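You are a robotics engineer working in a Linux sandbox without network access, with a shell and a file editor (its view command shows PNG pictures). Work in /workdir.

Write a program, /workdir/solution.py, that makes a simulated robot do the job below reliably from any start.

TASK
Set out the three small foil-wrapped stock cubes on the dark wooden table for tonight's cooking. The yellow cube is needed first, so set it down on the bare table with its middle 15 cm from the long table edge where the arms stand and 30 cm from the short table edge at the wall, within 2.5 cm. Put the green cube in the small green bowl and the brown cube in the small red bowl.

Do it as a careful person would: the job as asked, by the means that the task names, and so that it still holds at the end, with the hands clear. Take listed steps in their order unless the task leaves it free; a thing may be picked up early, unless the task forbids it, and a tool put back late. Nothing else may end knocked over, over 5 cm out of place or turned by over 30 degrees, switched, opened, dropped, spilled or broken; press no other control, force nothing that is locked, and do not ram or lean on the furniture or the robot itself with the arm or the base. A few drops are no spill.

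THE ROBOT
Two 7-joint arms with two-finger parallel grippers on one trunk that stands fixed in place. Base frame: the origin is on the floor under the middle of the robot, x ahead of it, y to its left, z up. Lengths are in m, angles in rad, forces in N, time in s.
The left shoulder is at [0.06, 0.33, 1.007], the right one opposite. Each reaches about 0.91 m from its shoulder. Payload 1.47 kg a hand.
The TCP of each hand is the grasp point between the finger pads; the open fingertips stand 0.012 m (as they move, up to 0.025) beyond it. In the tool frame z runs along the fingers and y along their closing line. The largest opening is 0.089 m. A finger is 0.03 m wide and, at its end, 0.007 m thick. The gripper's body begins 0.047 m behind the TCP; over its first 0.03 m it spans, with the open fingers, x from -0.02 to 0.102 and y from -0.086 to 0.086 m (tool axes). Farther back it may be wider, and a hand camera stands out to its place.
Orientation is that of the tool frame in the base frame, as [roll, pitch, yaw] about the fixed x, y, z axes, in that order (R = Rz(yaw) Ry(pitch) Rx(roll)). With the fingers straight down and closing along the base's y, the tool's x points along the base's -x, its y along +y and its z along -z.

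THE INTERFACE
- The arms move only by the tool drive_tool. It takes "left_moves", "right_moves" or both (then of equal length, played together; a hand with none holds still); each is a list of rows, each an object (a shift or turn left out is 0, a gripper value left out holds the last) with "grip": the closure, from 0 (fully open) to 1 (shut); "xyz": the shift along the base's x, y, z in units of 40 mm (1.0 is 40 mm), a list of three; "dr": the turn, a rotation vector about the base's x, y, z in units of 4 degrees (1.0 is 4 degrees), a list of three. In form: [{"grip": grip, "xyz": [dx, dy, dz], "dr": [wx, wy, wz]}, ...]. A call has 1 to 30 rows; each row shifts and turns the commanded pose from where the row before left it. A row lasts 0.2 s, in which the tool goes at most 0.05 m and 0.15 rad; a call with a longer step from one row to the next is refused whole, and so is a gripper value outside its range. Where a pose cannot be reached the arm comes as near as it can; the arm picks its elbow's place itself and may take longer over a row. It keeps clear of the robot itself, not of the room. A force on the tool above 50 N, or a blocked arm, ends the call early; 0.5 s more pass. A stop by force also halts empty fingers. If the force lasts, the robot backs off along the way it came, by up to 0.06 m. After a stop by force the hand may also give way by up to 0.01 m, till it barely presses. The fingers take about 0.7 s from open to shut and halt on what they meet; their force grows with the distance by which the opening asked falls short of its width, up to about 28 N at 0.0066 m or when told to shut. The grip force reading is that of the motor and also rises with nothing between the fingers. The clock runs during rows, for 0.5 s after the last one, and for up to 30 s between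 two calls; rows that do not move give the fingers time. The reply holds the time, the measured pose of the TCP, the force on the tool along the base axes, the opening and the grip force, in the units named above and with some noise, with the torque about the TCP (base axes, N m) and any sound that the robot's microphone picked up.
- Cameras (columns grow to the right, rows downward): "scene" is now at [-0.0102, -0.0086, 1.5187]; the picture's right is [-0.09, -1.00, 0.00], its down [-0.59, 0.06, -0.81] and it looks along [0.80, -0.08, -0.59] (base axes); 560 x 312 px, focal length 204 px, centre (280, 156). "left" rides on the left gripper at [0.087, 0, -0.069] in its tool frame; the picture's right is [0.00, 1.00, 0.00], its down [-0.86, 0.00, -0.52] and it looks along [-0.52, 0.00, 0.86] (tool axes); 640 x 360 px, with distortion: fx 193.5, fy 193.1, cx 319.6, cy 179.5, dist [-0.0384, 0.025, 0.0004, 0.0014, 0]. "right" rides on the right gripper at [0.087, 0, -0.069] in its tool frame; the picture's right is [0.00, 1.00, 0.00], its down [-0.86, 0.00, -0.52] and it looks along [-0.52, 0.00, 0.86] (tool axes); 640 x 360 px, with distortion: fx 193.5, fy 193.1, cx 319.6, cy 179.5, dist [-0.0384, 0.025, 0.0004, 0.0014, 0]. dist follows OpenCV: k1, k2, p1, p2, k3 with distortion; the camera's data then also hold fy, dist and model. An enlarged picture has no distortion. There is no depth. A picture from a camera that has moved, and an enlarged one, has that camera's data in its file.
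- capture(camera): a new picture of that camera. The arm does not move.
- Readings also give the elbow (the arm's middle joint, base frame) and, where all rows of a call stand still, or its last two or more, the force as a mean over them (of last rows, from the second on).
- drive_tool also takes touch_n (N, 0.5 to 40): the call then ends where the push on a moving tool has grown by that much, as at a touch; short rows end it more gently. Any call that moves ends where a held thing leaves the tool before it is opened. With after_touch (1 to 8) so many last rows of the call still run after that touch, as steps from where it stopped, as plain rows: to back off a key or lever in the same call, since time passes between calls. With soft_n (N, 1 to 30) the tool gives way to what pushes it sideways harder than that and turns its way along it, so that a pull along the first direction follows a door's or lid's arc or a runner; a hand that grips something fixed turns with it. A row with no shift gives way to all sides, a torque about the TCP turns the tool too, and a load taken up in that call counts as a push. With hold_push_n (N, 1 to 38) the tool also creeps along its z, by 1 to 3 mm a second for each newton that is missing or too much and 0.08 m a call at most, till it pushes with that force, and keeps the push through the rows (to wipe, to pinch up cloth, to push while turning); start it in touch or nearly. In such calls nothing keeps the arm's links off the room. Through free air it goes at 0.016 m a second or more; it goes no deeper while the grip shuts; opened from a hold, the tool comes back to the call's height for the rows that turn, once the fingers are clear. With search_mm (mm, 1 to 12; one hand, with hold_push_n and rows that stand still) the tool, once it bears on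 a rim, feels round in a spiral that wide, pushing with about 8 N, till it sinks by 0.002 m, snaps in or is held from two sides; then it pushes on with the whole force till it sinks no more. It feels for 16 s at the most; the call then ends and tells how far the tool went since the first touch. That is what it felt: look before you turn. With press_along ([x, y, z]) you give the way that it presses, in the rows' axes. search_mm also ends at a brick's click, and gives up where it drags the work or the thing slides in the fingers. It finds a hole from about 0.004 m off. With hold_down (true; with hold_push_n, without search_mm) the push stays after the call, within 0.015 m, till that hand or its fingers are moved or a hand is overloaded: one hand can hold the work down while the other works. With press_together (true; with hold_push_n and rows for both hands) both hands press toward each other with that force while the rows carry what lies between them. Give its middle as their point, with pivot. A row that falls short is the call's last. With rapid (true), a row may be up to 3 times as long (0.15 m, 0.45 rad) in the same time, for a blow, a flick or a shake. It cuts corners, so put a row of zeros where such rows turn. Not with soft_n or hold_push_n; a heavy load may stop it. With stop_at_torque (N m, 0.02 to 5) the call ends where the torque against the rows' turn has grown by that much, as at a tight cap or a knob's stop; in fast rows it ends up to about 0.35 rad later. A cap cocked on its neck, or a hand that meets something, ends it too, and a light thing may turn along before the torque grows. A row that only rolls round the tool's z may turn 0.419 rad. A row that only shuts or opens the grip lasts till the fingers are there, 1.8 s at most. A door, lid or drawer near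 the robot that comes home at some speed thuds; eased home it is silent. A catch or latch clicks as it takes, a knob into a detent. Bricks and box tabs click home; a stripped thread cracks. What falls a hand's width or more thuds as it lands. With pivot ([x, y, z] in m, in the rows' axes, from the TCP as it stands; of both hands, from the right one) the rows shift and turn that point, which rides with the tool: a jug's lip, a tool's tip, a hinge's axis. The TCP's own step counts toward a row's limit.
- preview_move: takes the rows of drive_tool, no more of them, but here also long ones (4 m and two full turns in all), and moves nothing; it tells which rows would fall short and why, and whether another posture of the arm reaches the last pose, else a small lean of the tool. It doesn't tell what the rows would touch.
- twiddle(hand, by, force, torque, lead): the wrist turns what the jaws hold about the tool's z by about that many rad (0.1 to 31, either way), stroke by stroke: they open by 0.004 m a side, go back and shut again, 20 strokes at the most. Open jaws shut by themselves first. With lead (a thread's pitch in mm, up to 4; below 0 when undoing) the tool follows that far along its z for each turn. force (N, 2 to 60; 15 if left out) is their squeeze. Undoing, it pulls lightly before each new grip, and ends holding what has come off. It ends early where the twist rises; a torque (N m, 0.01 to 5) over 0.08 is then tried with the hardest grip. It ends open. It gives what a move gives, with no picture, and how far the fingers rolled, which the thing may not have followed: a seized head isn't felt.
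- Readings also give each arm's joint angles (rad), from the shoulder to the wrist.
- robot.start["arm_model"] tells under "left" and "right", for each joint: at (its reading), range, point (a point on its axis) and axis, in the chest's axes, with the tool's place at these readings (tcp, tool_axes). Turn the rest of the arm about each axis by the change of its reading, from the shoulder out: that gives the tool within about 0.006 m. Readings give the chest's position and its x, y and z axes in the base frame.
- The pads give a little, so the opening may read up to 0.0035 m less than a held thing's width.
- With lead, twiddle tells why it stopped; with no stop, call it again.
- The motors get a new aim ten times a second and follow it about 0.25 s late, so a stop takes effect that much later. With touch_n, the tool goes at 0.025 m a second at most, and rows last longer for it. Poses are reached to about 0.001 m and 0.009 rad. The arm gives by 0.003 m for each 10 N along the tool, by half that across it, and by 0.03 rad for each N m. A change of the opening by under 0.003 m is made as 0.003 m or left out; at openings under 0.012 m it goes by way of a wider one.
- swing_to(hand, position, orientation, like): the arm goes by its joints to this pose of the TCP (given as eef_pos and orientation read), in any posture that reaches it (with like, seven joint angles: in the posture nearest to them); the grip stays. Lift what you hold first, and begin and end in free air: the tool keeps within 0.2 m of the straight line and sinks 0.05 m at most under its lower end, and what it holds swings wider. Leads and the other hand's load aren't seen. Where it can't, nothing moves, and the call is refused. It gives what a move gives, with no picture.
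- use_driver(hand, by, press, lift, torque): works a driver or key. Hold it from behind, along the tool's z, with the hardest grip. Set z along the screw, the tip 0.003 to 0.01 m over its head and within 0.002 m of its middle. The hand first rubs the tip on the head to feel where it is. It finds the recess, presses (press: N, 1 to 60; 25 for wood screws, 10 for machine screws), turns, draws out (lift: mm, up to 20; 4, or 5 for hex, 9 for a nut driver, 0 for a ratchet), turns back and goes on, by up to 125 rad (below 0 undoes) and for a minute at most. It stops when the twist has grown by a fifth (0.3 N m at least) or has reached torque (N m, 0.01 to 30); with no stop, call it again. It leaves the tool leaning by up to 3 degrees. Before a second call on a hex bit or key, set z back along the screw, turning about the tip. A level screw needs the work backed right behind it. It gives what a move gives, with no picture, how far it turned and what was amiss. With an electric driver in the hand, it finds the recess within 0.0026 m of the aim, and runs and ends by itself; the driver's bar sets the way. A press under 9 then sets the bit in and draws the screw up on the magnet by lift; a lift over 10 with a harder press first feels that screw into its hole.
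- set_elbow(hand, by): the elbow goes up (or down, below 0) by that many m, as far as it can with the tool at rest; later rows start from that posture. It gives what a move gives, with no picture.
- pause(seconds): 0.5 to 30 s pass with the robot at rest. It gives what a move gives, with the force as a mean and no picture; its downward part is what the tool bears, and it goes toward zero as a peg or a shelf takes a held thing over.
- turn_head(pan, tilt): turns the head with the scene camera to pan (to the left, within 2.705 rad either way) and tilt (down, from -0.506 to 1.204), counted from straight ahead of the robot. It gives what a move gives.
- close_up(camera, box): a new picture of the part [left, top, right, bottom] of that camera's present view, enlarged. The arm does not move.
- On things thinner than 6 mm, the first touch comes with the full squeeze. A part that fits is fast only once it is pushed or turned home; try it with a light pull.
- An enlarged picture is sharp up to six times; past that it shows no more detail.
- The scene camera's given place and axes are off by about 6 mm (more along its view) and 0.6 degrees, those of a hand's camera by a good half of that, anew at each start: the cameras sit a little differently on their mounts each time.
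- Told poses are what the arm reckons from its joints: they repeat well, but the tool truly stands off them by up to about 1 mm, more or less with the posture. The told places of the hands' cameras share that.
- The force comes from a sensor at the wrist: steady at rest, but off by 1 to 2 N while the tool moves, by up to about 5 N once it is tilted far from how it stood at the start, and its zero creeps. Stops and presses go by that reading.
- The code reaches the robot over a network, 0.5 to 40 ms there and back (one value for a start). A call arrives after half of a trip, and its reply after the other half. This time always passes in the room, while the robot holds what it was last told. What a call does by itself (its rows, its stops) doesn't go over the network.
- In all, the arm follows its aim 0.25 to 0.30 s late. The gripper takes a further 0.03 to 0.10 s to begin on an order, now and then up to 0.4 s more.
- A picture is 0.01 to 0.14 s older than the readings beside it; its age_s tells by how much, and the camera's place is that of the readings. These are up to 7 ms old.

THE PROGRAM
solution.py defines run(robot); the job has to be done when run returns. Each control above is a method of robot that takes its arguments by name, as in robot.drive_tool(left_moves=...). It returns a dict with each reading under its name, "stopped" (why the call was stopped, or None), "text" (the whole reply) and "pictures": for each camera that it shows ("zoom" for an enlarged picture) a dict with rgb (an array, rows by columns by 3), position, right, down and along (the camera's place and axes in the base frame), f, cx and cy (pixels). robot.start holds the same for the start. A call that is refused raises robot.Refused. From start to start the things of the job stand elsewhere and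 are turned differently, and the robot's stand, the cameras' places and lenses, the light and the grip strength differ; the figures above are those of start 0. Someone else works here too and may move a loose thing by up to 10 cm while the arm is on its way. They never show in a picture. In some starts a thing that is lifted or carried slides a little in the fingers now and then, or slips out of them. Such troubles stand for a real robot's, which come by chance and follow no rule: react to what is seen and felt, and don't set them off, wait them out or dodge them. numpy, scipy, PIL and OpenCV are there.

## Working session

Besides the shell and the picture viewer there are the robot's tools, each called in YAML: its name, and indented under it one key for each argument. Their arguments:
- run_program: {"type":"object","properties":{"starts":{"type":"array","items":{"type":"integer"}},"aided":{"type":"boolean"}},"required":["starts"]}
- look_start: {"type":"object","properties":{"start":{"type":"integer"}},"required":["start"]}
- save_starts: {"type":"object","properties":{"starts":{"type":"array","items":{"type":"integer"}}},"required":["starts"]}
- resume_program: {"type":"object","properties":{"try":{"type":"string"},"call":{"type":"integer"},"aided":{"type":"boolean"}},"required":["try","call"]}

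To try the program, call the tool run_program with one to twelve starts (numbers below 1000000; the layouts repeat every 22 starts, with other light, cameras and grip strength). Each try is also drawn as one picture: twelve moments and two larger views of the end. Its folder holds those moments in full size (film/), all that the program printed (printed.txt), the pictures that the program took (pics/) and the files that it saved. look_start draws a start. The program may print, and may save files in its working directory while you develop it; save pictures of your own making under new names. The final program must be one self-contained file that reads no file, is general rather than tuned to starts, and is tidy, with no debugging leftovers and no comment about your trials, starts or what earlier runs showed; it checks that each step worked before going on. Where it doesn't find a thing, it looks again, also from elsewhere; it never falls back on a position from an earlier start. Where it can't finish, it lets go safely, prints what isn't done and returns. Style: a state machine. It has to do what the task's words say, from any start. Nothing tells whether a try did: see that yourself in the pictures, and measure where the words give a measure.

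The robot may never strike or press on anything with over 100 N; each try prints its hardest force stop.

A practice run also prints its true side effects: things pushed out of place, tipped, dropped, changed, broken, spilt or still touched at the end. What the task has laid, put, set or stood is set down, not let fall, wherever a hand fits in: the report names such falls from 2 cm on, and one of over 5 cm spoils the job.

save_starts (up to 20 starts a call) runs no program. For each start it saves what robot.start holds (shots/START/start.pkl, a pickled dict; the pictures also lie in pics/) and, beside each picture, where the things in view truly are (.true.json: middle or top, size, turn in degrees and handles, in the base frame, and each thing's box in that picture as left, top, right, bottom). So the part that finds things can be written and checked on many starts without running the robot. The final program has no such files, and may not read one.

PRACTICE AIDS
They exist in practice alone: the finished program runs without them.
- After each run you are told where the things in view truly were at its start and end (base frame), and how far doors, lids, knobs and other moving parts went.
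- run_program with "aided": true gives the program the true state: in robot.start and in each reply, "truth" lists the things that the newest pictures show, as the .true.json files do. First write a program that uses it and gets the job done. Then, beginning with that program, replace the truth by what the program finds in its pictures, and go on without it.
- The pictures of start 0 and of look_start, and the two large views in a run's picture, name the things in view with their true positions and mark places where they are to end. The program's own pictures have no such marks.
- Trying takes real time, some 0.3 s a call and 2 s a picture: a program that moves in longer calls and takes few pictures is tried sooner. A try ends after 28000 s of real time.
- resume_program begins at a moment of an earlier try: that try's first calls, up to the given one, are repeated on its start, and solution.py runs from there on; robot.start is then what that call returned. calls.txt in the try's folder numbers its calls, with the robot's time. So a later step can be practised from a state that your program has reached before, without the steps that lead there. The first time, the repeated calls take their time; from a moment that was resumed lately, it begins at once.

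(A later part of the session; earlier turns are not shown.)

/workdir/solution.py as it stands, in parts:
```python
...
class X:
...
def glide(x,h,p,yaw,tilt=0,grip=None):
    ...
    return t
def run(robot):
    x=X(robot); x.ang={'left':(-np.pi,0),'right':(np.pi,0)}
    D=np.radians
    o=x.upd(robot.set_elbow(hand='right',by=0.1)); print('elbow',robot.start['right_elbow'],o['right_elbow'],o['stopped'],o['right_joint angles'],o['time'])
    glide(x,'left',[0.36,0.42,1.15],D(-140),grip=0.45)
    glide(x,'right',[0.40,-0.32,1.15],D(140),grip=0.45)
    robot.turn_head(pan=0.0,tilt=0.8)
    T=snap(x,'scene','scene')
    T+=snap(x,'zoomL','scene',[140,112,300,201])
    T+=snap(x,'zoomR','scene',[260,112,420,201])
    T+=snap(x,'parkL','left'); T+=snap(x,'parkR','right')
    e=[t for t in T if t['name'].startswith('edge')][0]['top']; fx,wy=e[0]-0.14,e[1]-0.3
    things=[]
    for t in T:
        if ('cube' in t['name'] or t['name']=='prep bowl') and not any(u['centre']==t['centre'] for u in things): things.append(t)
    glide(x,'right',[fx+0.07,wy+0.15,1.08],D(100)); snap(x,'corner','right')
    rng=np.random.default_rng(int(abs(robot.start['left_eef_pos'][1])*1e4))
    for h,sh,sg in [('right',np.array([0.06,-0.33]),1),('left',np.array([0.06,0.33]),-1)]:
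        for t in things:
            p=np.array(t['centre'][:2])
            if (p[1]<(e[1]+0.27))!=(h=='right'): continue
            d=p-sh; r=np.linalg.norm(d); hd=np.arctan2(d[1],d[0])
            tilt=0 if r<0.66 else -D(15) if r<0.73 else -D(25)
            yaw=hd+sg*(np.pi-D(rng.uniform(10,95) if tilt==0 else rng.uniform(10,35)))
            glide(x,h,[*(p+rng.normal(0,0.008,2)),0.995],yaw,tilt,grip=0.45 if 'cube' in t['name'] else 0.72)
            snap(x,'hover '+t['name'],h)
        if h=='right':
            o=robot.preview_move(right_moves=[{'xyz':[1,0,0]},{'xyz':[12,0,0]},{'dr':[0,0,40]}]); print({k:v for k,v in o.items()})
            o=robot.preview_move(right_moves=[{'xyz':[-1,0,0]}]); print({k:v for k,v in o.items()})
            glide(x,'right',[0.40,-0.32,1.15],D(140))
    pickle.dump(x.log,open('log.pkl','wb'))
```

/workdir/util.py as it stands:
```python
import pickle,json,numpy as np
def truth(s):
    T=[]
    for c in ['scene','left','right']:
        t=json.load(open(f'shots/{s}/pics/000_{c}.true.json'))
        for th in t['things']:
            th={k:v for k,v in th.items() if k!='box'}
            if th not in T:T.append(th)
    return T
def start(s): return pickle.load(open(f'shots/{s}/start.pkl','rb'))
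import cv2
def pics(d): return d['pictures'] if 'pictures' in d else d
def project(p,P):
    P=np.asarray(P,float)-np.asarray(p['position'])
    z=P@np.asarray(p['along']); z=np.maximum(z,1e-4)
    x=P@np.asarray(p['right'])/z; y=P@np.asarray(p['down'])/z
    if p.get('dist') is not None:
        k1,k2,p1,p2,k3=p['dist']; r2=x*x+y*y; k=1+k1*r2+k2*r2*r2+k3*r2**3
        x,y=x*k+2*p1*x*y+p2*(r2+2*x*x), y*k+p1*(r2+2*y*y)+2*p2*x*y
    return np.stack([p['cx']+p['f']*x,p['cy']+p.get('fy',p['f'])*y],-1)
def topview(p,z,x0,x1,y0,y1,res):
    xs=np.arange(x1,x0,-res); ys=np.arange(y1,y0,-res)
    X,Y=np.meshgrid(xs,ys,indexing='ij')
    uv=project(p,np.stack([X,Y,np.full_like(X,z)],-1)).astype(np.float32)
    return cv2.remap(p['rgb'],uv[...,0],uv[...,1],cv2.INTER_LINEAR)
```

run_program:
  starts: [4,5,6,9]
  aided: true

```text
start 4: the program ran to its end; ended at 21 s after 22 calls; force stops 0; side effects: none; picture: runs/004_start4/film.png
truly, at the start (base frame, m): chicken stock cube middle [0.538, -0.027, 0.917], turned 166.0 degrees; edge of the table top [0.64, -0.2, 0.91], turned 180.0 degrees; vegetable stock cube middle [0.562, -0.108, 0.917], turned 78.0 degrees; bowl top [0.721, -0.163, 0.916], turned -89.0 degrees; beef stock cube middle [0.735, -0.003, 0.917], turned 29.0 degrees; prep bowl middle [0.721, -0.163, 0.931], turned -89.0 degrees; prep bowl middle [0.736, 0.092, 0.931], turned -14.0 degrees
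truly, at the end (base frame, m): chicken stock cube middle [0.538, -0.027, 0.917], turned 166.0 degrees; edge of the table top [0.64, -0.2, 0.91], turned 180.0 degrees; vegetable stock cube middle [0.562, -0.108, 0.917], turned 78.0 degrees; bowl top [0.721, -0.163, 0.916], turned -89.0 degrees; beef stock cube middle [0.735, -0.003, 0.917], turned 29.0 degrees; bowl top [0.736, 0.092, 0.916], turned -14.0 degrees; prep bowl middle [0.721, -0.163, 0.931], turned -89.0 degrees
074, 0.918]]}], 'pictures': {}}
{'stopped': None, 'text': 'every row is in reach', 'every row is in reach': '', 'truth': [{'name': 'chicken stock cube', 'centre': [0.538, -0.027, 0.917], 'size': [0.028, 0.022, 0.014], 'yaw': 166.0, 'tilt': 0, 'foot_top_z': [0.91, 0.924]}, {'name': 'edge of the table', 'top': [0.64, -0.2, 0.91], 'size': [0.2, 0.22], 'yaw': 180.0}, {'name': 'vegetable stock cube', 'centre': [0.562, -0.108, 0.917], 'size': [0.028, 0.022, 0.014], 'yaw': 78.0, 'tilt': 0, 'foot_top_z': [0.91, 0.924]}, {'name': 'bowl', 'top': [0.721, -0.163, 0.916], 'size': [0.039, 0.039], 'yaw': -89.0}, {'name': 'beef stock cube', 'centre': [0.735, -0.003, 0.917], 'size': [0.028, 0.022, 0.014], 'yaw': 29.0, 'tilt': 0, 'foot_top_z': [0.91, 0.924]}, {'name': 'bowl', 'top': [0.736, 0.092, 0.916], 'size': [0.039, 0.039], 'yaw': -14.0}, {'name': 'prep bowl', 'centre': [0.721, -0.163, 0.931], 'size': [0.09, 0.086, 0.041], 'yaw': -89.0, 'tilt': 0, 'foot_top_z': [0.91, 0.951]}, {'name': 'sponge', 'centre': [0.82, -0.05, 0.926], 'corners': [[0.842, -0.1, 0.913], [0.857, -0.011, 0.913], [0.798, -0.001, 0.927], [0.783, -0.089, 0.939]], 'top_z': 0.942}, {'name': 'prep bowl', 'centre': [0.736, 0.092, 0.931], 'size': [0.09, 0.086, 0.041], 'yaw': -14.0, 'tilt': 0, 'foot_top_z': [0.91, 0.951]}, {'name': 'orange half',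 'centre': [0.9, -0.348, 0.932], 'size': [0.064, 0.061, 0.033], 'yaw': -180.0, 'tilt': 1, 'foot_top_z': [0.915, 0.949]}, {'name': 'small lettuce', 'centre': [0.985, -0.039, 0.945], 'size': [0.101, 0.091, 0.079], 'yaw': 177.0, 'tilt': 28, 'foot_top_z': [0.879, 1.012]}, {'name': 'fruit plate', 'centre': [0.9, -0.38, 0.918], 'size': [0.22, 0.22, 0.016], 'yaw': -154.0, 'tilt': 0, 'foot_top_z': [0.91, 0.926]}, {'name': 'strawberry', 'centre': [1.03, -0.2, 0.931], 'size': [0.039, 0.034, 0.029], 'yaw': 180.0, 'tilt': 0, 'foot_top_z': [0.916, 0.945]}, {'name': 'orange half', 'centre': [0.9, -0.413, 0.932], 'size': [0.064, 0.061, 0.033], 'yaw': -180.0, 'tilt': 1, 'foot_top_z': [0.915, 0.949]}, {'name': 'berry dish', 'centre': [1.03, -0.2, 0.926], 'size': [0.11, 0.105, 0.032], 'yaw': 180.0, 'tilt': 0, 'foot_top_z': [0.91, 0.942]}, {'name': 'spoon', 'centre': [1.05, 0.07, 0.919], 'size': [0.189, 0.039, 0.018], 'yaw': -170.0, 'tilt': 0, 'foot_top_z': [0.91, 0.928], 'handles': [[1.076, 0.074, 0.918]]}], 'pictures': {}}
right [ 0.4  -0.32  1.15] 140 0 err [ 0.0001  0.0011 -0.0014] 0.5 q [0.525, -0.461, -0.346, 1.927, -0.157, 1.651, -2.236] el [-0.006, -0.3891, 1.2912] None 20.8

start 5: the program ran to its end; ended at 20 s after 24 calls; force stops 0; side effects: none; picture: runs/004_start5/film.png
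truly, at the start (base frame, m): chicken stock cube middle [0.605, 0.06, 0.917], turned -48.0 degrees; edge of the table top [0.59, -0.15, 0.91], turned -180.0 degrees; vegetable stock cube middle [0.573, -0.052, 0.917], turned -5.0 degrees; bowl top [0.662, -0.057, 0.916], turned -72.0 degrees; beef stock cube middle [0.601, 0.222, 0.917], turned -92.0 degrees; bowl top [0.501, 0.315, 0.916], turned -6.0 degrees; prep bowl middle [0.501, 0.315, 0.931], turned -6.0 degrees; prep bowl middle [0.662, -0.057, 0.931], turned -72.0 degrees
truly, at the end (base frame, m): chicken stock cube middle [0.605, 0.06, 0.917], turned -48.0 degrees; edge of the table top [0.59, -0.15, 0.91], turned -180.0 degrees; vegetable stock cube middle [0.573, -0.052, 0.917], turned -5.0 degrees; bowl top [0.662, -0.057, 0.916], turned -72.0 degrees; beef stock cube middle [0.601, 0.222, 0.917], turned -92.0 degrees; bowl top [0.501, 0.315, 0.916], turned -6.0 degrees; prep bowl middle [0.501, 0.315, 0.931], turned -6.0 degrees; mug middle [0.794, 0.301, 0.958], turned -150.0 degrees; milk jug middle [0.778, 0.471, 0.975], turned -60.0 degrees; dark roast coffee pod middle [0.74, 0.56, 0.932], turned 180.0 degrees; prep bowl middle [0.662, -0.057, 0.931], turned -72.0 degrees; sponge middle [0.77, 0.0, 0.926]
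9, -0.15, 0.91], 'size': [0.2, 0.22], 'yaw': -180.0}, {'name': 'vegetable stock cube', 'centre': [0.573, -0.052, 0.917], 'size': [0.028, 0.022, 0.014], 'yaw': -5.0, 'tilt': 0, 'foot_top_z': [0.91, 0.924]}, {'name': 'bowl', 'top': [0.662, -0.057, 0.916], 'size': [0.039, 0.039], 'yaw': -72.0}, {'name': 'beef stock cube', 'centre': [0.601, 0.222, 0.917], 'size': [0.028, 0.022, 0.014], 'yaw': -92.0, 'tilt': 0, 'foot_top_z': [0.91, 0.924]}, {'name': 'bowl', 'top': [0.501, 0.315, 0.916], 'size': [0.039, 0.039], 'yaw': -6.0}, {'name': 'prep bowl', 'centre': [0.662, -0.057, 0.931], 'size': [0.09, 0.086, 0.041], 'yaw': -72.0, 'tilt': 0, 'foot_top_z': [0.91, 0.951]}, {'name': 'sponge', 'centre': [0.77, 0.0, 0.926], 'corners': [[0.792, -0.049, 0.913], [0.807, 0.039, 0.913], [0.748, 0.049, 0.927], [0.733, -0.039, 0.939]], 'top_z': 0.942}, {'name': 'prep bowl', 'centre': [0.501, 0.315, 0.931], 'size': [0.09, 0.086, 0.041], 'yaw': -6.0, 'tilt': 0, 'foot_top_z': [0.91, 0.951]}, {'name': 'small lettuce', 'centre': [0.935, 0.011, 0.945], 'size': [0.101, 0.091, 0.079], 'yaw': 177.0, 'tilt': 28, 'foot_top_z': [0.879, 1.012]}, {'name': 'orange half', 'centre': [0.85, -0.297, 0.932], 'size': [0.064, 0.061, 0.033], 'yaw': -180.0, 'tilt': 1, 'foot_top_z': [0.915, 0.949]}, {'name': 'fruit plate', 'centre': [0.85, -0.33, 0.918], 'size': [0.22, 0.22, 0.016], 'yaw': -154.0, 'tilt': 0, 'foot_top_z': [0.91, 0.926]}, {'name': 'strawberry', 'centre': [0.98, -0.15, 0.931], 'size': [0.039, 0.034, 0.029], 'yaw': 180.0, 'tilt': 0, 'foot_top_z': [0.916, 0.945]}, {'name': 'berry dish', 'centre': [0.98, -0.15, 0.926], 'size': [0.11, 0.105, 0.032], 'yaw': -180.0, 'tilt': 0, 'foot_top_z': [0.91, 0.942]}, {'name': 'orange half', 'centre': [0.85, -0.363, 0.932], 'size': [0.064, 0.061, 0.033], 'yaw': -180.0, 'tilt':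 1, 'foot_top_z': [0.915, 0.949]}, {'name': 'spoon', 'centre': [1.0, 0.12, 0.919], 'size': [0.189, 0.039, 0.018], 'yaw': -170.0, 'tilt': 0, 'foot_top_z': [0.91, 0.928], 'handles': [[1.026, 0.125, 0.918]]}], 'pictures': {}}
right [ 0.4  -0.32  1.15] 140 0 err [ 0.0001  0.0001 -0.0006] 0.2 q [0.367, -0.442, -0.241, 1.927, -0.099, 1.642, -2.304] el [-0.0091, -0.37, 1.294] None 15.9
left [0.601 0.221 0.995] -121 0 err [-0.      0.0008 -0.0003] 0.2 q [0.73, 0.309, -0.621, 1.63, 0.185, 1.262, -2.039] el [0.1769, 0.2661, 1.2732] None 18.1
left [0.487 0.311 0.995] -87 0 err [-0.     -0.0007  0.0006] 0.4 q [0.806, -0.218, -0.703, 2.133, -0.154, 1.173, -1.346] el [0.0682, 0.371, 1.3019] None 19.8

start 6: the program ran to its end; ended at 21 s after 24 calls; force stops 0; side effects: none; picture: runs/004_start6/film.png
truly, at the start (base frame, m): chicken stock cube middle [0.589, 0.031, 0.917], turned 168.0 degrees; edge of the table top [0.59, -0.15, 0.91], turned 180.0 degrees; vegetable stock cube middle [0.535, 0.009, 0.917], turned -140.0 degrees; bowl top [0.498, -0.099, 0.916], turned 29.0 degrees; beef stock cube middle [0.713, 0.108, 0.917], turned -170.0 degrees; bowl top [0.63, 0.374, 0.916], turned -175.0 degrees; prep bowl middle [0.498, -0.099, 0.931], turned 29.0 degrees
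truly, at the end (base frame, m): chicken stock cube middle [0.589, 0.031, 0.917], turned 168.0 degrees; edge of the table top [0.59, -0.15, 0.91], turned 180.0 degrees; vegetable stock cube middle [0.535, 0.009, 0.917], turned -140.0 degrees; bowl top [0.498, -0.099, 0.916], turned 29.0 degrees; beef stock cube middle [0.713, 0.108, 0.917], turned -170.0 degrees; bowl top [0.63, 0.374, 0.916], turned -175.0 degrees; prep bowl middle [0.63, 0.374, 0.931], turned -175.0 degrees; milk jug middle [0.778, 0.47, 0.975], turned -60.0 degrees; mug middle [0.794, 0.3, 0.958], turned -150.0 degrees; dark roast coffee pod middle [0.74, 0.56, 0.932], turned 180.0 degrees; ceiling light switch rocker middle [0.29, -0.561, 1.243], turned to 7.0 degrees (shut -7.0, open 7.0); prep bowl middle [0.498, -0.099, 0.931], turned 29.0 degrees; cereal bowl middle [0.97, 0.44, 0.938], turned 180.0 degrees; nutcracker middle [0.87, 0.64, 0.95], turned -90.0 degrees; jug of top cream middle [0.98, 0.251, 0.975], turned -30.0 degrees; walnut middle [0.735, 0.765, 0.925], turned -116.0 degrees
truly, parts that move: ceiling light switch rocker turns from -7 (shut) to 7 (open) degrees: 7 at the start, 7 to 7 on the way, 7 at the end
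: 0, 'foot_top_z': [0.91, 0.951]}, {'name': 'orange half', 'centre': [0.85, -0.298, 0.932], 'size': [0.064, 0.061, 0.033], 'yaw': -180.0, 'tilt': 1, 'foot_top_z': [0.915, 0.949]}, {'name': 'fruit plate', 'centre': [0.85, -0.33, 0.918], 'size': [0.22, 0.22, 0.016], 'yaw': -154.0, 'tilt': 0, 'foot_top_z': [0.91, 0.926]}, {'name': 'orange half', 'centre': [0.85, -0.363, 0.932], 'size': [0.064, 0.061, 0.033], 'yaw': -180.0, 'tilt': 1, 'foot_top_z': [0.915, 0.949]}], 'pictures': {}}
{'stopped': None, 'text': 'every row is in reach', 'every row is in reach': '', 'truth': [{'name': 'chicken stock cube', 'centre': [0.589, 0.031, 0.917], 'size': [0.028, 0.022, 0.014], 'yaw': 168.0, 'tilt': 0, 'foot_top_z': [0.91, 0.924]}, {'name': 'edge of the table', 'top': [0.59, -0.15, 0.91], 'size': [0.2, 0.22], 'yaw': 180.0}, {'name': 'vegetable stock cube', 'centre': [0.535, 0.009, 0.917], 'size': [0.028, 0.022, 0.014], 'yaw': -140.0, 'tilt': 0, 'foot_top_z': [0.91, 0.924]}, {'name': 'bowl', 'top': [0.498, -0.099, 0.916], 'size': [0.039, 0.039], 'yaw': 29.0}, {'name': 'beef stock cube', 'centre': [0.713, 0.108, 0.917], 'size': [0.028, 0.022, 0.014], 'yaw': -170.0, 'tilt': 0, 'foot_top_z': [0.91, 0.924]}, {'name': 'bowl', 'top': [0.63, 0.374, 0.916], 'size': [0.039, 0.039], 'yaw': -175.0}, {'name': 'prep bowl', 'centre': [0.498, -0.099, 0.931], 'size': [0.09, 0.086, 0.041], 'yaw': 29.0, 'tilt': 0, 'foot_top_z': [0.91, 0.951]}, {'name': 'sponge', 'centre': [0.77, 0.0, 0.926], 'corners': [[0.792, -0.05, 0.913], [0.807, 0.039, 0.913], [0.748, 0.049, 0.927], [0.733, -0.039, 0.939]], 'top_z': 0.942}, {'name': 'prep bowl', 'centre': [0.63, 0.374, 0.931], 'size': [0.09, 0.086, 0.041], 'yaw': -175.0, 'tilt': 0, 'foot_top_z': [0.91, 0.951]}, {'name': 'orange half', 'centre': [0.85, -0.298, 0.932], 'size':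 [0.064, 0.061, 0.033], 'yaw': -180.0, 'tilt': 1, 'foot_top_z': [0.915, 0.949]}, {'name': 'fruit plate', 'centre': [0.85, -0.33, 0.918], 'size': [0.22, 0.22, 0.016], 'yaw': -154.0, 'tilt': 0, 'foot_top_z': [0.91, 0.926]}, {'name': 'orange half', 'centre': [0.85, -0.363, 0.932], 'size': [0.064, 0.061, 0.033], 'yaw': -180.0, 'tilt': 1, 'foot_top_z': [0.915, 0.949]}], 'pictures': {}}
right [ 0.4  -0.32  1.15] 140 0 err [-0.0017 -0.0004 -0.0002] 0.5 q [0.611, -0.473, -0.405, 1.918, -0.185, 1.67, -2.21] el [-0.002, -0.3989, 1.29] None 18.1
left [0.626 0.379 0.995] -148 0 err [0.0001 0.0011 0.0013] 0.4 q [0.586, 0.438, -0.853, 1.539, 0.34, 1.316, -2.883] el [0.2118, 0.2768, 1.258] None 20.8

start 9: the program ran to its end; ended at 20 s after 22 calls; force stops 0; side effects: none; picture: runs/004_start9/film.png
truly, at the start (base frame, m): chicken stock cube middle [0.619, 0.008, 0.917], turned 68.0 degrees; edge of the table top [0.64, -0.2, 0.91], turned 180.0 degrees; vegetable stock cube middle [0.515, -0.158, 0.917], turned -128.0 degrees; bowl top [0.714, 0.017, 0.916], turned -73.0 degrees; beef stock cube middle [0.553, 0.055, 0.917], turned 140.0 degrees; bowl top [0.561, 0.261, 0.916], turned -92.0 degrees; prep bowl middle [0.561, 0.261, 0.931], turned -92.0 degrees
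truly, at the end (base frame, m): chicken stock cube middle [0.619, 0.008, 0.917], turned 68.0 degrees; edge of the table top [0.64, -0.2, 0.91], turned 180.0 degrees; vegetable stock cube middle [0.515, -0.158, 0.917], turned -128.0 degrees; bowl top [0.714, 0.017, 0.916], turned -73.0 degrees; beef stock cube middle [0.553, 0.055, 0.917], turned 140.0 degrees; bowl top [0.561, 0.261, 0.916], turned -92.0 degrees; prep bowl middle [0.561, 0.261, 0.931], turned -92.0 degrees; prep bowl middle [0.714, 0.017, 0.931], turned -73.0 degrees; mug middle [0.844, 0.25, 0.958], turned -150.0 degrees; ceiling light switch rocker middle [0.34, -0.611, 1.243], turned to 7.0 degrees (shut -7.0, open 7.0); milk jug middle [0.828, 0.42, 0.975], turned -60.0 degrees; dark roast coffee pod middle [0.79, 0.51, 0.932], turned 180.0 degrees; sponge middle [0.82, -0.05, 0.926]
truly, parts that move: ceiling light switch rocker turns from -7 (shut) to 7 (open) degrees: 7 at the start, 7 to 7 on the way, 7 at the end
e': [0.844, 0.25, 0.958], 'size': [0.119, 0.08, 0.095], 'yaw': -150.0, 'tilt': 0, 'foot_top_z': [0.91, 1.005], 'handles': [[0.799, 0.224, 0.964]]}, {'name': 'small lettuce', 'centre': [0.985, -0.039, 0.945], 'size': [0.101, 0.091, 0.079], 'yaw': 177.0, 'tilt': 28, 'foot_top_z': [0.879, 1.012]}, {'name': 'milk jug', 'centre': [0.828, 0.42, 0.975], 'size': [0.147, 0.095, 0.13], 'yaw': -60.0, 'tilt': 0, 'foot_top_z': [0.91, 1.04]}], 'pictures': {}}
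{'stopped': None, 'text': 'every row is in reach', 'every row is in reach': '', 'truth': [{'name': 'chicken stock cube', 'centre': [0.619, 0.008, 0.917], 'size': [0.028, 0.022, 0.014], 'yaw': 68.0, 'tilt': 0, 'foot_top_z': [0.91, 0.924]}, {'name': 'edge of the table', 'top': [0.64, -0.2, 0.91], 'size': [0.2, 0.22], 'yaw': 180.0}, {'name': 'vegetable stock cube', 'centre': [0.515, -0.158, 0.917], 'size': [0.028, 0.022, 0.014], 'yaw': -128.0, 'tilt': 0, 'foot_top_z': [0.91, 0.924]}, {'name': 'bowl', 'top': [0.714, 0.017, 0.916], 'size': [0.039, 0.039], 'yaw': -73.0}, {'name': 'beef stock cube', 'centre': [0.553, 0.055, 0.917], 'size': [0.028, 0.022, 0.014], 'yaw': 140.0, 'tilt': 0, 'foot_top_z': [0.91, 0.924]}, {'name': 'bowl', 'top': [0.561, 0.261, 0.916], 'size': [0.039, 0.039], 'yaw': -92.0}, {'name': 'prep bowl', 'centre': [0.714, 0.017, 0.931], 'size': [0.09, 0.086, 0.041], 'yaw': -73.0, 'tilt': 0, 'foot_top_z': [0.91, 0.951]}, {'name': 'prep bowl', 'centre': [0.561, 0.261, 0.931], 'size': [0.09, 0.086, 0.041], 'yaw': -92.0, 'tilt': 0, 'foot_top_z': [0.91, 0.951]}, {'name': 'sponge', 'centre': [0.82, -0.05, 0.926], 'corners': [[0.842, -0.1, 0.913], [0.857, -0.011, 0.913], [0.798, -0.001, 0.927], [0.783, -0.089, 0.939]], 'top_z': 0.942}, {'name': 'mug', 'centre': [0.844, 0.25, 0.958], 'size': [0.119, 0.08, 0.095], 'yaw': -150.0, 'tilt': 0, 'foot_top_z': [0.91, 1.005], 'handles': [[0.799, 0.224, 0.964]]}, {'name': 'small lettuce', 'centre': [0.985, -0.039, 0.945], 'size': [0.101, 0.091, 0.079], 'yaw': 177.0, 'tilt': 28, 'foot_top_z': [0.879, 1.012]}, {'name': 'milk jug', 'centre': [0.828, 0.42, 0.975], 'size': [0.147, 0.095, 0.13], 'yaw': -60.0, 'tilt': 0, 'foot_top_z': [0.91, 1.04]}], 'pictures': {}}
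right [ 0.4  -0.32  1.15] 140 0 err [ 0.0004 -0.0006  0.0014] 0.1 q [0.845, -0.529, -0.553, 1.906, -0.267, 1.691, -2.122] el [0.0081, -0.4299, 1.283] None 17.8
left [0.568 0.237 0.995] -157 0 err [ 0.001   0.0007 -0.0007] 0.1 q [1.038, 0.232, -0.948, 1.784, 0.197, 1.227, -2.707] el [0.1457, 0.2679, 1.2848] None 20.3
```

```bash
cd /workdir; ls runs
```

```text
003_start0
004_start4
004_start5
004_start6
004_start9
```

```bash
cd /workdir; for s in 4 5 9; do grep -v "^{" runs/004_start$s/printed.txt | cut -c1-200; done; grep "^{" runs/004_start4/printed.txt | head -1 | cut -c1-900
cat >> util.py <<'E'
def sheet(ims,path,cols=3,labels=None,size=(640,360)):
    out=[]
    for i,im in enumerate(ims):
        if im.ndim==2: im=np.dstack([im]*3)
        im=np.clip(im,0,255).astype(np.uint8)
        k=min(size[0]/im.shape[1],size[1]/im.shape[0])
        if k<0.999 or k>1.3: im=cv2.resize(im,(int(im.shape[1]*k),int(im.shape[0]*k)),interpolation=cv2.INTER_AREA if k<1 else cv2.INTER_CUBIC)
        im=cv2.copyMakeBorder(im,0,size[1]-im.shape[0],0,size[0]-im.shape[1],0).copy()
        if labels: cv2.putText(im,str(labels[i]),(3,14),0,0.45,(255,255,0),1)
        out.append(im)
    while len(out)%cols: out.append(out[0]*0)
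    cv2.imwrite(path,np.vstack([np.hstack(out[i:i+cols]) for i in range(0,len(out),cols)])[...,::-1])
E
python3 -c "
from util import *
L=pickle.load(open('runs/004_start5/log.pkl','rb'))
sheet([l[2]['rgb'] for l in L],'pics/e2.png',labels=[l[0] for l in L])"
```

```text
elbow [0.037, -0.438, 1.283] [0.02, -0.4192, 1.2878] None [0.976, -0.497, -0.332, 1.908, -0.159, 1.705, -2.48] 1.0
left [0.36 0.42 1.15] -140 0 err [-0.0005  0.0008 -0.0003] 0.1 q [0.702, -0.693, -0.593, 1.967, -0.374, 1.765, -2.295] el [-0.0378, 0.452, 1.2602] None 3.0
right [ 0.4  -0.32  1.15] 140 0 err [-0.0007 -0.0005  0.0001] 0.3 q [0.723, -0.501, -0.48, 1.916, -0.222, 1.676, -2.175] el [0.001, -0.414, 1.286] None 4.9
right [ 0.57 -0.35  1.08] 100 0 err [ 0.0011 -0.0006  0.    ] 0.5 q [0.576, 0.152, -0.677, 1.571, 0.091, 1.459, -1.848] el [0.149, -0.312, 1.29] None 8.0
right [ 0.546 -0.028  0.995] 118 0 err [0.0003 0.0007 0.0008] 0.3 q [0.883, 0.358, -0.398, 1.525, 0.138, 1.283, -1.585] el [0.1698, -0.229, 1.2651] None 11.0
right [ 0.572 -0.113  0.995] 165 0 err [-0.0012  0.0014 -0.0004] 0.3 q [0.679, 0.286, -0.319, 1.614, 0.091, 1.255, -2.532] el [0.172, -0.2612, 1.2739] None 13.8
right [ 0.736 -0.004  0.995] 188 -25 err [-0.0001 -0.0008  0.0002] 0.4 q [0.637, 0.73, -0.257, 1.086, 0.038, 0.935, -2.815] el [0.2559, -0.2019, 1.1909] None 16.2
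right [ 0.714 -0.157  0.995] 183 -15 err [ 0.0007  0.0013 -0.0002] 0.3 q [0.48, 0.531, -0.283, 1.339, 0.108, 1.031, -2.991] el [0.237, -0.254, 1.2341] None 18.4
right [ 0.4  -0.32  1.15] 140 0 err [ 0.0001  0.0011 -0.0014] 0.5 q [0.525, -0.461, -0.346, 1.927, -0.157, 1.651, -2.236] el [-0.006, -0.3891, 1.2912] None 20.8
elbow [0.053, -0.35, 1.304] [0.053, -0.35, 1.304] None [0.817, -0.243, -0.162, 1.686, -0.04, 1.693, -2.487] 0.9
left [0.36 0.42 1.15] -140 0 err [-0.0003  0.0002  0.    ] 0.3 q [0.653, -0.668, -0.574, 1.965, -0.347, 1.754, -2.325] el [-0.039, 0.442, 1.2639] None 2.6
right [ 0.4  -0.32  1.15] 140 0 err [-0.0004 -0.0005  0.0006] 0.3 q [0.538, -0.464, -0.36, 1.92, -0.155, 1.656, -2.239] el [-0.005, -0.3908, 1.291] None 4.3
right [ 0.52 -0.3   1.08] 100 0 err [ 0.0006  0.0003 -0.0011] 0.2 q [0.456, -0.061, -0.375, 1.784, -0.024, 1.419, -1.662] el [0.0961, -0.3339, 1.3019] None 7.4
right [0.594 0.047 0.995] 182 -15 err [ 0.001  -0.0001  0.0001] 0.1 q [0.709, 0.464, -0.059, 1.407, -0.147, 1.065, -2.457] el [0.197, -0.2159, 1.2451] None 10.4
right [ 0.576 -0.056  0.995] 159 0 err [-0.0012 -0.0001 -0.0002] 0.2 q [0.565, 0.377, -0.096, 1.471, 0.04, 1.297, -2.311] el [0.1951, -0.2509, 1.2601] None 11.9
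right [ 0.648 -0.059  0.995] 190 -15 err [-0.0002 -0.0001  0.0004] 0.3 q [0.485, 0.398, -0.037, 1.515, -0.072, 0.972, -2.831] el [0.2041, -0.256, 1.257] None 13.6
right [ 0.4  -0.32  1.15] 140 0 err [ 0.0001  0.0001 -0.0006] 0.2 q [0.367, -0.442, -0.241, 1.927, -0.099, 1.642, -2.304] el [-0.0091, -0.37, 1.294] None 15.9
left [0.601 0.221 0.995] -121 0 err [-0.      0.0008 -0.0003] 0.2 q [0.73, 0.309, -0.621, 1.63, 0.185, 1.262, -2.039] el [0.1769, 0.2661, 1.2732] None 18.1
left [0.487 0.311 0.995] -87 0 err [-0.     -0.0007  0.0006] 0.4 q [0.806, -0.218, -0.703, 2.133, -0.154, 1.173, -1.346] el [0.0682, 0.371, 1.3019] None 19.8
elbow [0.0628, -0.3789, 1.301] [0.0628, -0.3789, 1.301] None [1.154, -0.307, -0.447, 1.501, -0.138, 1.916, -2.466] 0.9
left [0.36 0.42 1.15] -140 0 err [-0.0007  0.0008 -0.0005] 0.2 q [0.78, -0.731, -0.627, 1.965, -0.408, 1.785, -2.25] el [-0.035, 0.467, 1.254] None 2.6
right [ 0.4  -0.32  1.15] 140 0 err [-0.0001  0.      0.    ] 0.3 q [0.859, -0.532, -0.56, 1.909, -0.274, 1.695, -2.115] el [0.0089, -0.432, 1.282] None 4.4
right [ 0.57 -0.35  1.08] 100 0 err [-0.0004  0.0002  0.001 ] 0.4 q [0.717, 0.152, -0.829, 1.587, 0.108, 1.447, -1.862] el [0.1449, -0.307, 1.2909] None 8.2
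right [0.615 0.    0.995] 175 0 err [ 0.0003 -0.0005 -0.0003] 0.3 q [0.777, 0.695, -0.433, 1.028, 0.278, 1.475, -2.641] el [0.235, -0.1889, 1.2019] None 11.8
right [ 0.528 -0.155  0.995] 153 0 err [-0.0003 -0.0005  0.    ] 0.3 q [0.958, 0.098, -0.625, 1.866, 0.059, 1.194, -2.358] el [0.1261, -0.29, 1.2939] None 13.3
right [0.551 0.06  0.995] 174 0 err [ 0.0001  0.001  -0.0007] 0.5 q [0.949, 0.606, -0.431, 1.173, 0.237, 1.419, -2.487] el [0.198, -0.1751, 1.2211] None 15.1
right [ 0.4  -0.32  1.15] 140 0 err [ 0.0004 -0.0006  0.0014] 0.1 q [0.845, -0.529, -0.553, 1.906, -0.267, 1.691, -2.122] el [0.0081, -0.4299, 1.283] None 17.8
left [0.568 0.237 0.995] -157 0 err [ 0.001   0.0007 -0.0007] 0.1 q [1.038, 0.232, -0.948, 1.784, 0.197, 1.227, -2.707] el [0.1457, 0.2679, 1.2848] None 20.3
{'stopped': None, 'text': 'right hand would fall short: row 2, 3 (row 2: the arm is stretched; short by 0.443 m and 0.0 rad; no clear posture reaches the last pose from here)', 'right hand would fall short': 'row 2, 3 (row 2: the arm is stretched; short by 0.443 m and 0.0 rad; no clear posture reaches the last pose from here)', 'truth': [{'name': 'chicken stock cube', 'centre': [0.538, -0.027, 0.917], 'size': [0.028, 0.022, 0.014], 'yaw': 166.0, 'tilt': 0, 'foot_top_z': [0.91, 0.924]}, {'name': 'edge of the table', 'top': [0.64, -0.2, 0.91], 'size': [0.2, 0.22], 'yaw': 180.0}, {'name': 'vegetable stock cube', 'centre': [0.562, -0.108, 0.917], 'size': [0.028, 0.022, 0.014], 'yaw': 78.0, 'tilt': 0, 'foot_top_z': [0.91, 0.924]}, {'name': 'bowl', 'top': [0.721, -0.163, 0.916], 'size': [0.039, 0.039], 'yaw': -89.0}, {'name': 'beef stock cube', 'centre': [0.735, -0.003, 0.917], 'size': [0.028,
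```

View /workdir/pics/e2.png

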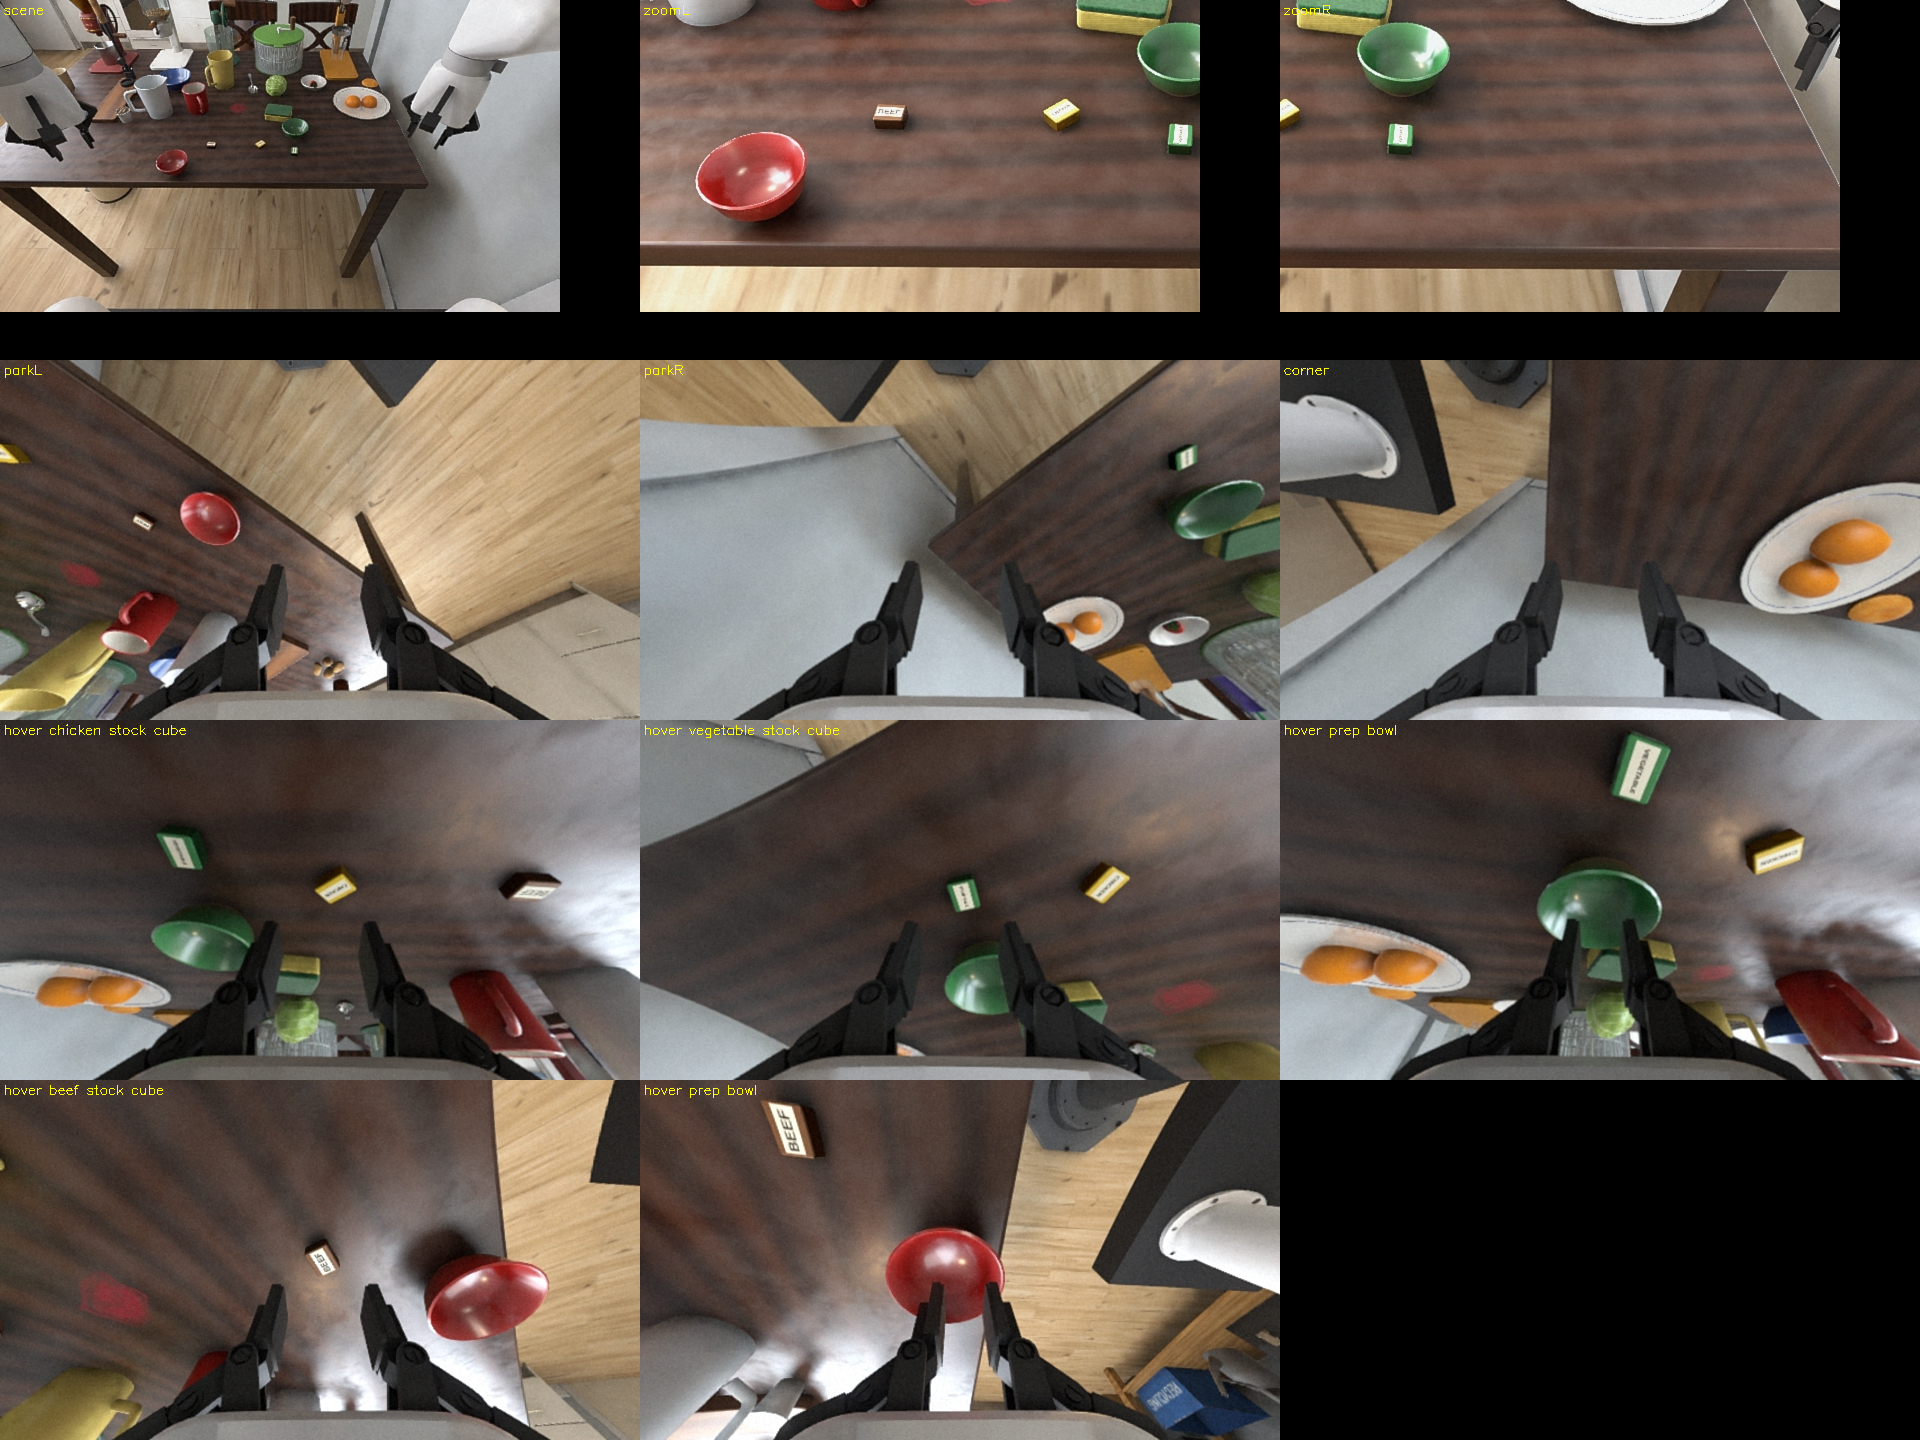

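```bash
cd /workdir; python3 - <<'E'
s=open('solution.py').read()
s=s.replace("def run(robot):","import sys\ndef run(robot):\n    sys.stdout=open('out.txt','w')\n    run2(robot)\n    sys.stdout.close(); sys.stdout=sys.__stdout__\ndef run2(robot):")
s=s.replace("glide(x,'right',[fx+0.07,wy+0.15,1.08],D(100))","glide(x,'right',[fx+0.09,wy+0.13,1.08],D(95),D(-15))")
a=s.index("            o=robot.preview_move(right_moves=[{'xyz':[1,0,0]}"); b=s.index("            glide(x,'right',[0.40,-0.32,1.15],D(140))\n    pickle")
s=s[:a]+s[b:]
s=s.replace("x=X(robot); x.ang","x=X(robot); x.log.extend(('start',c,robot.start['pictures'][c],robot.start['truth'],{k:v for k,v in x.st.items() if k.startswith(('left_','right_'))}) for c in ['scene','left','right']); x.ang")
open('solution.py','w').write(s); open('collect.py','w').write(s)
E
```

```text
(no output)
```

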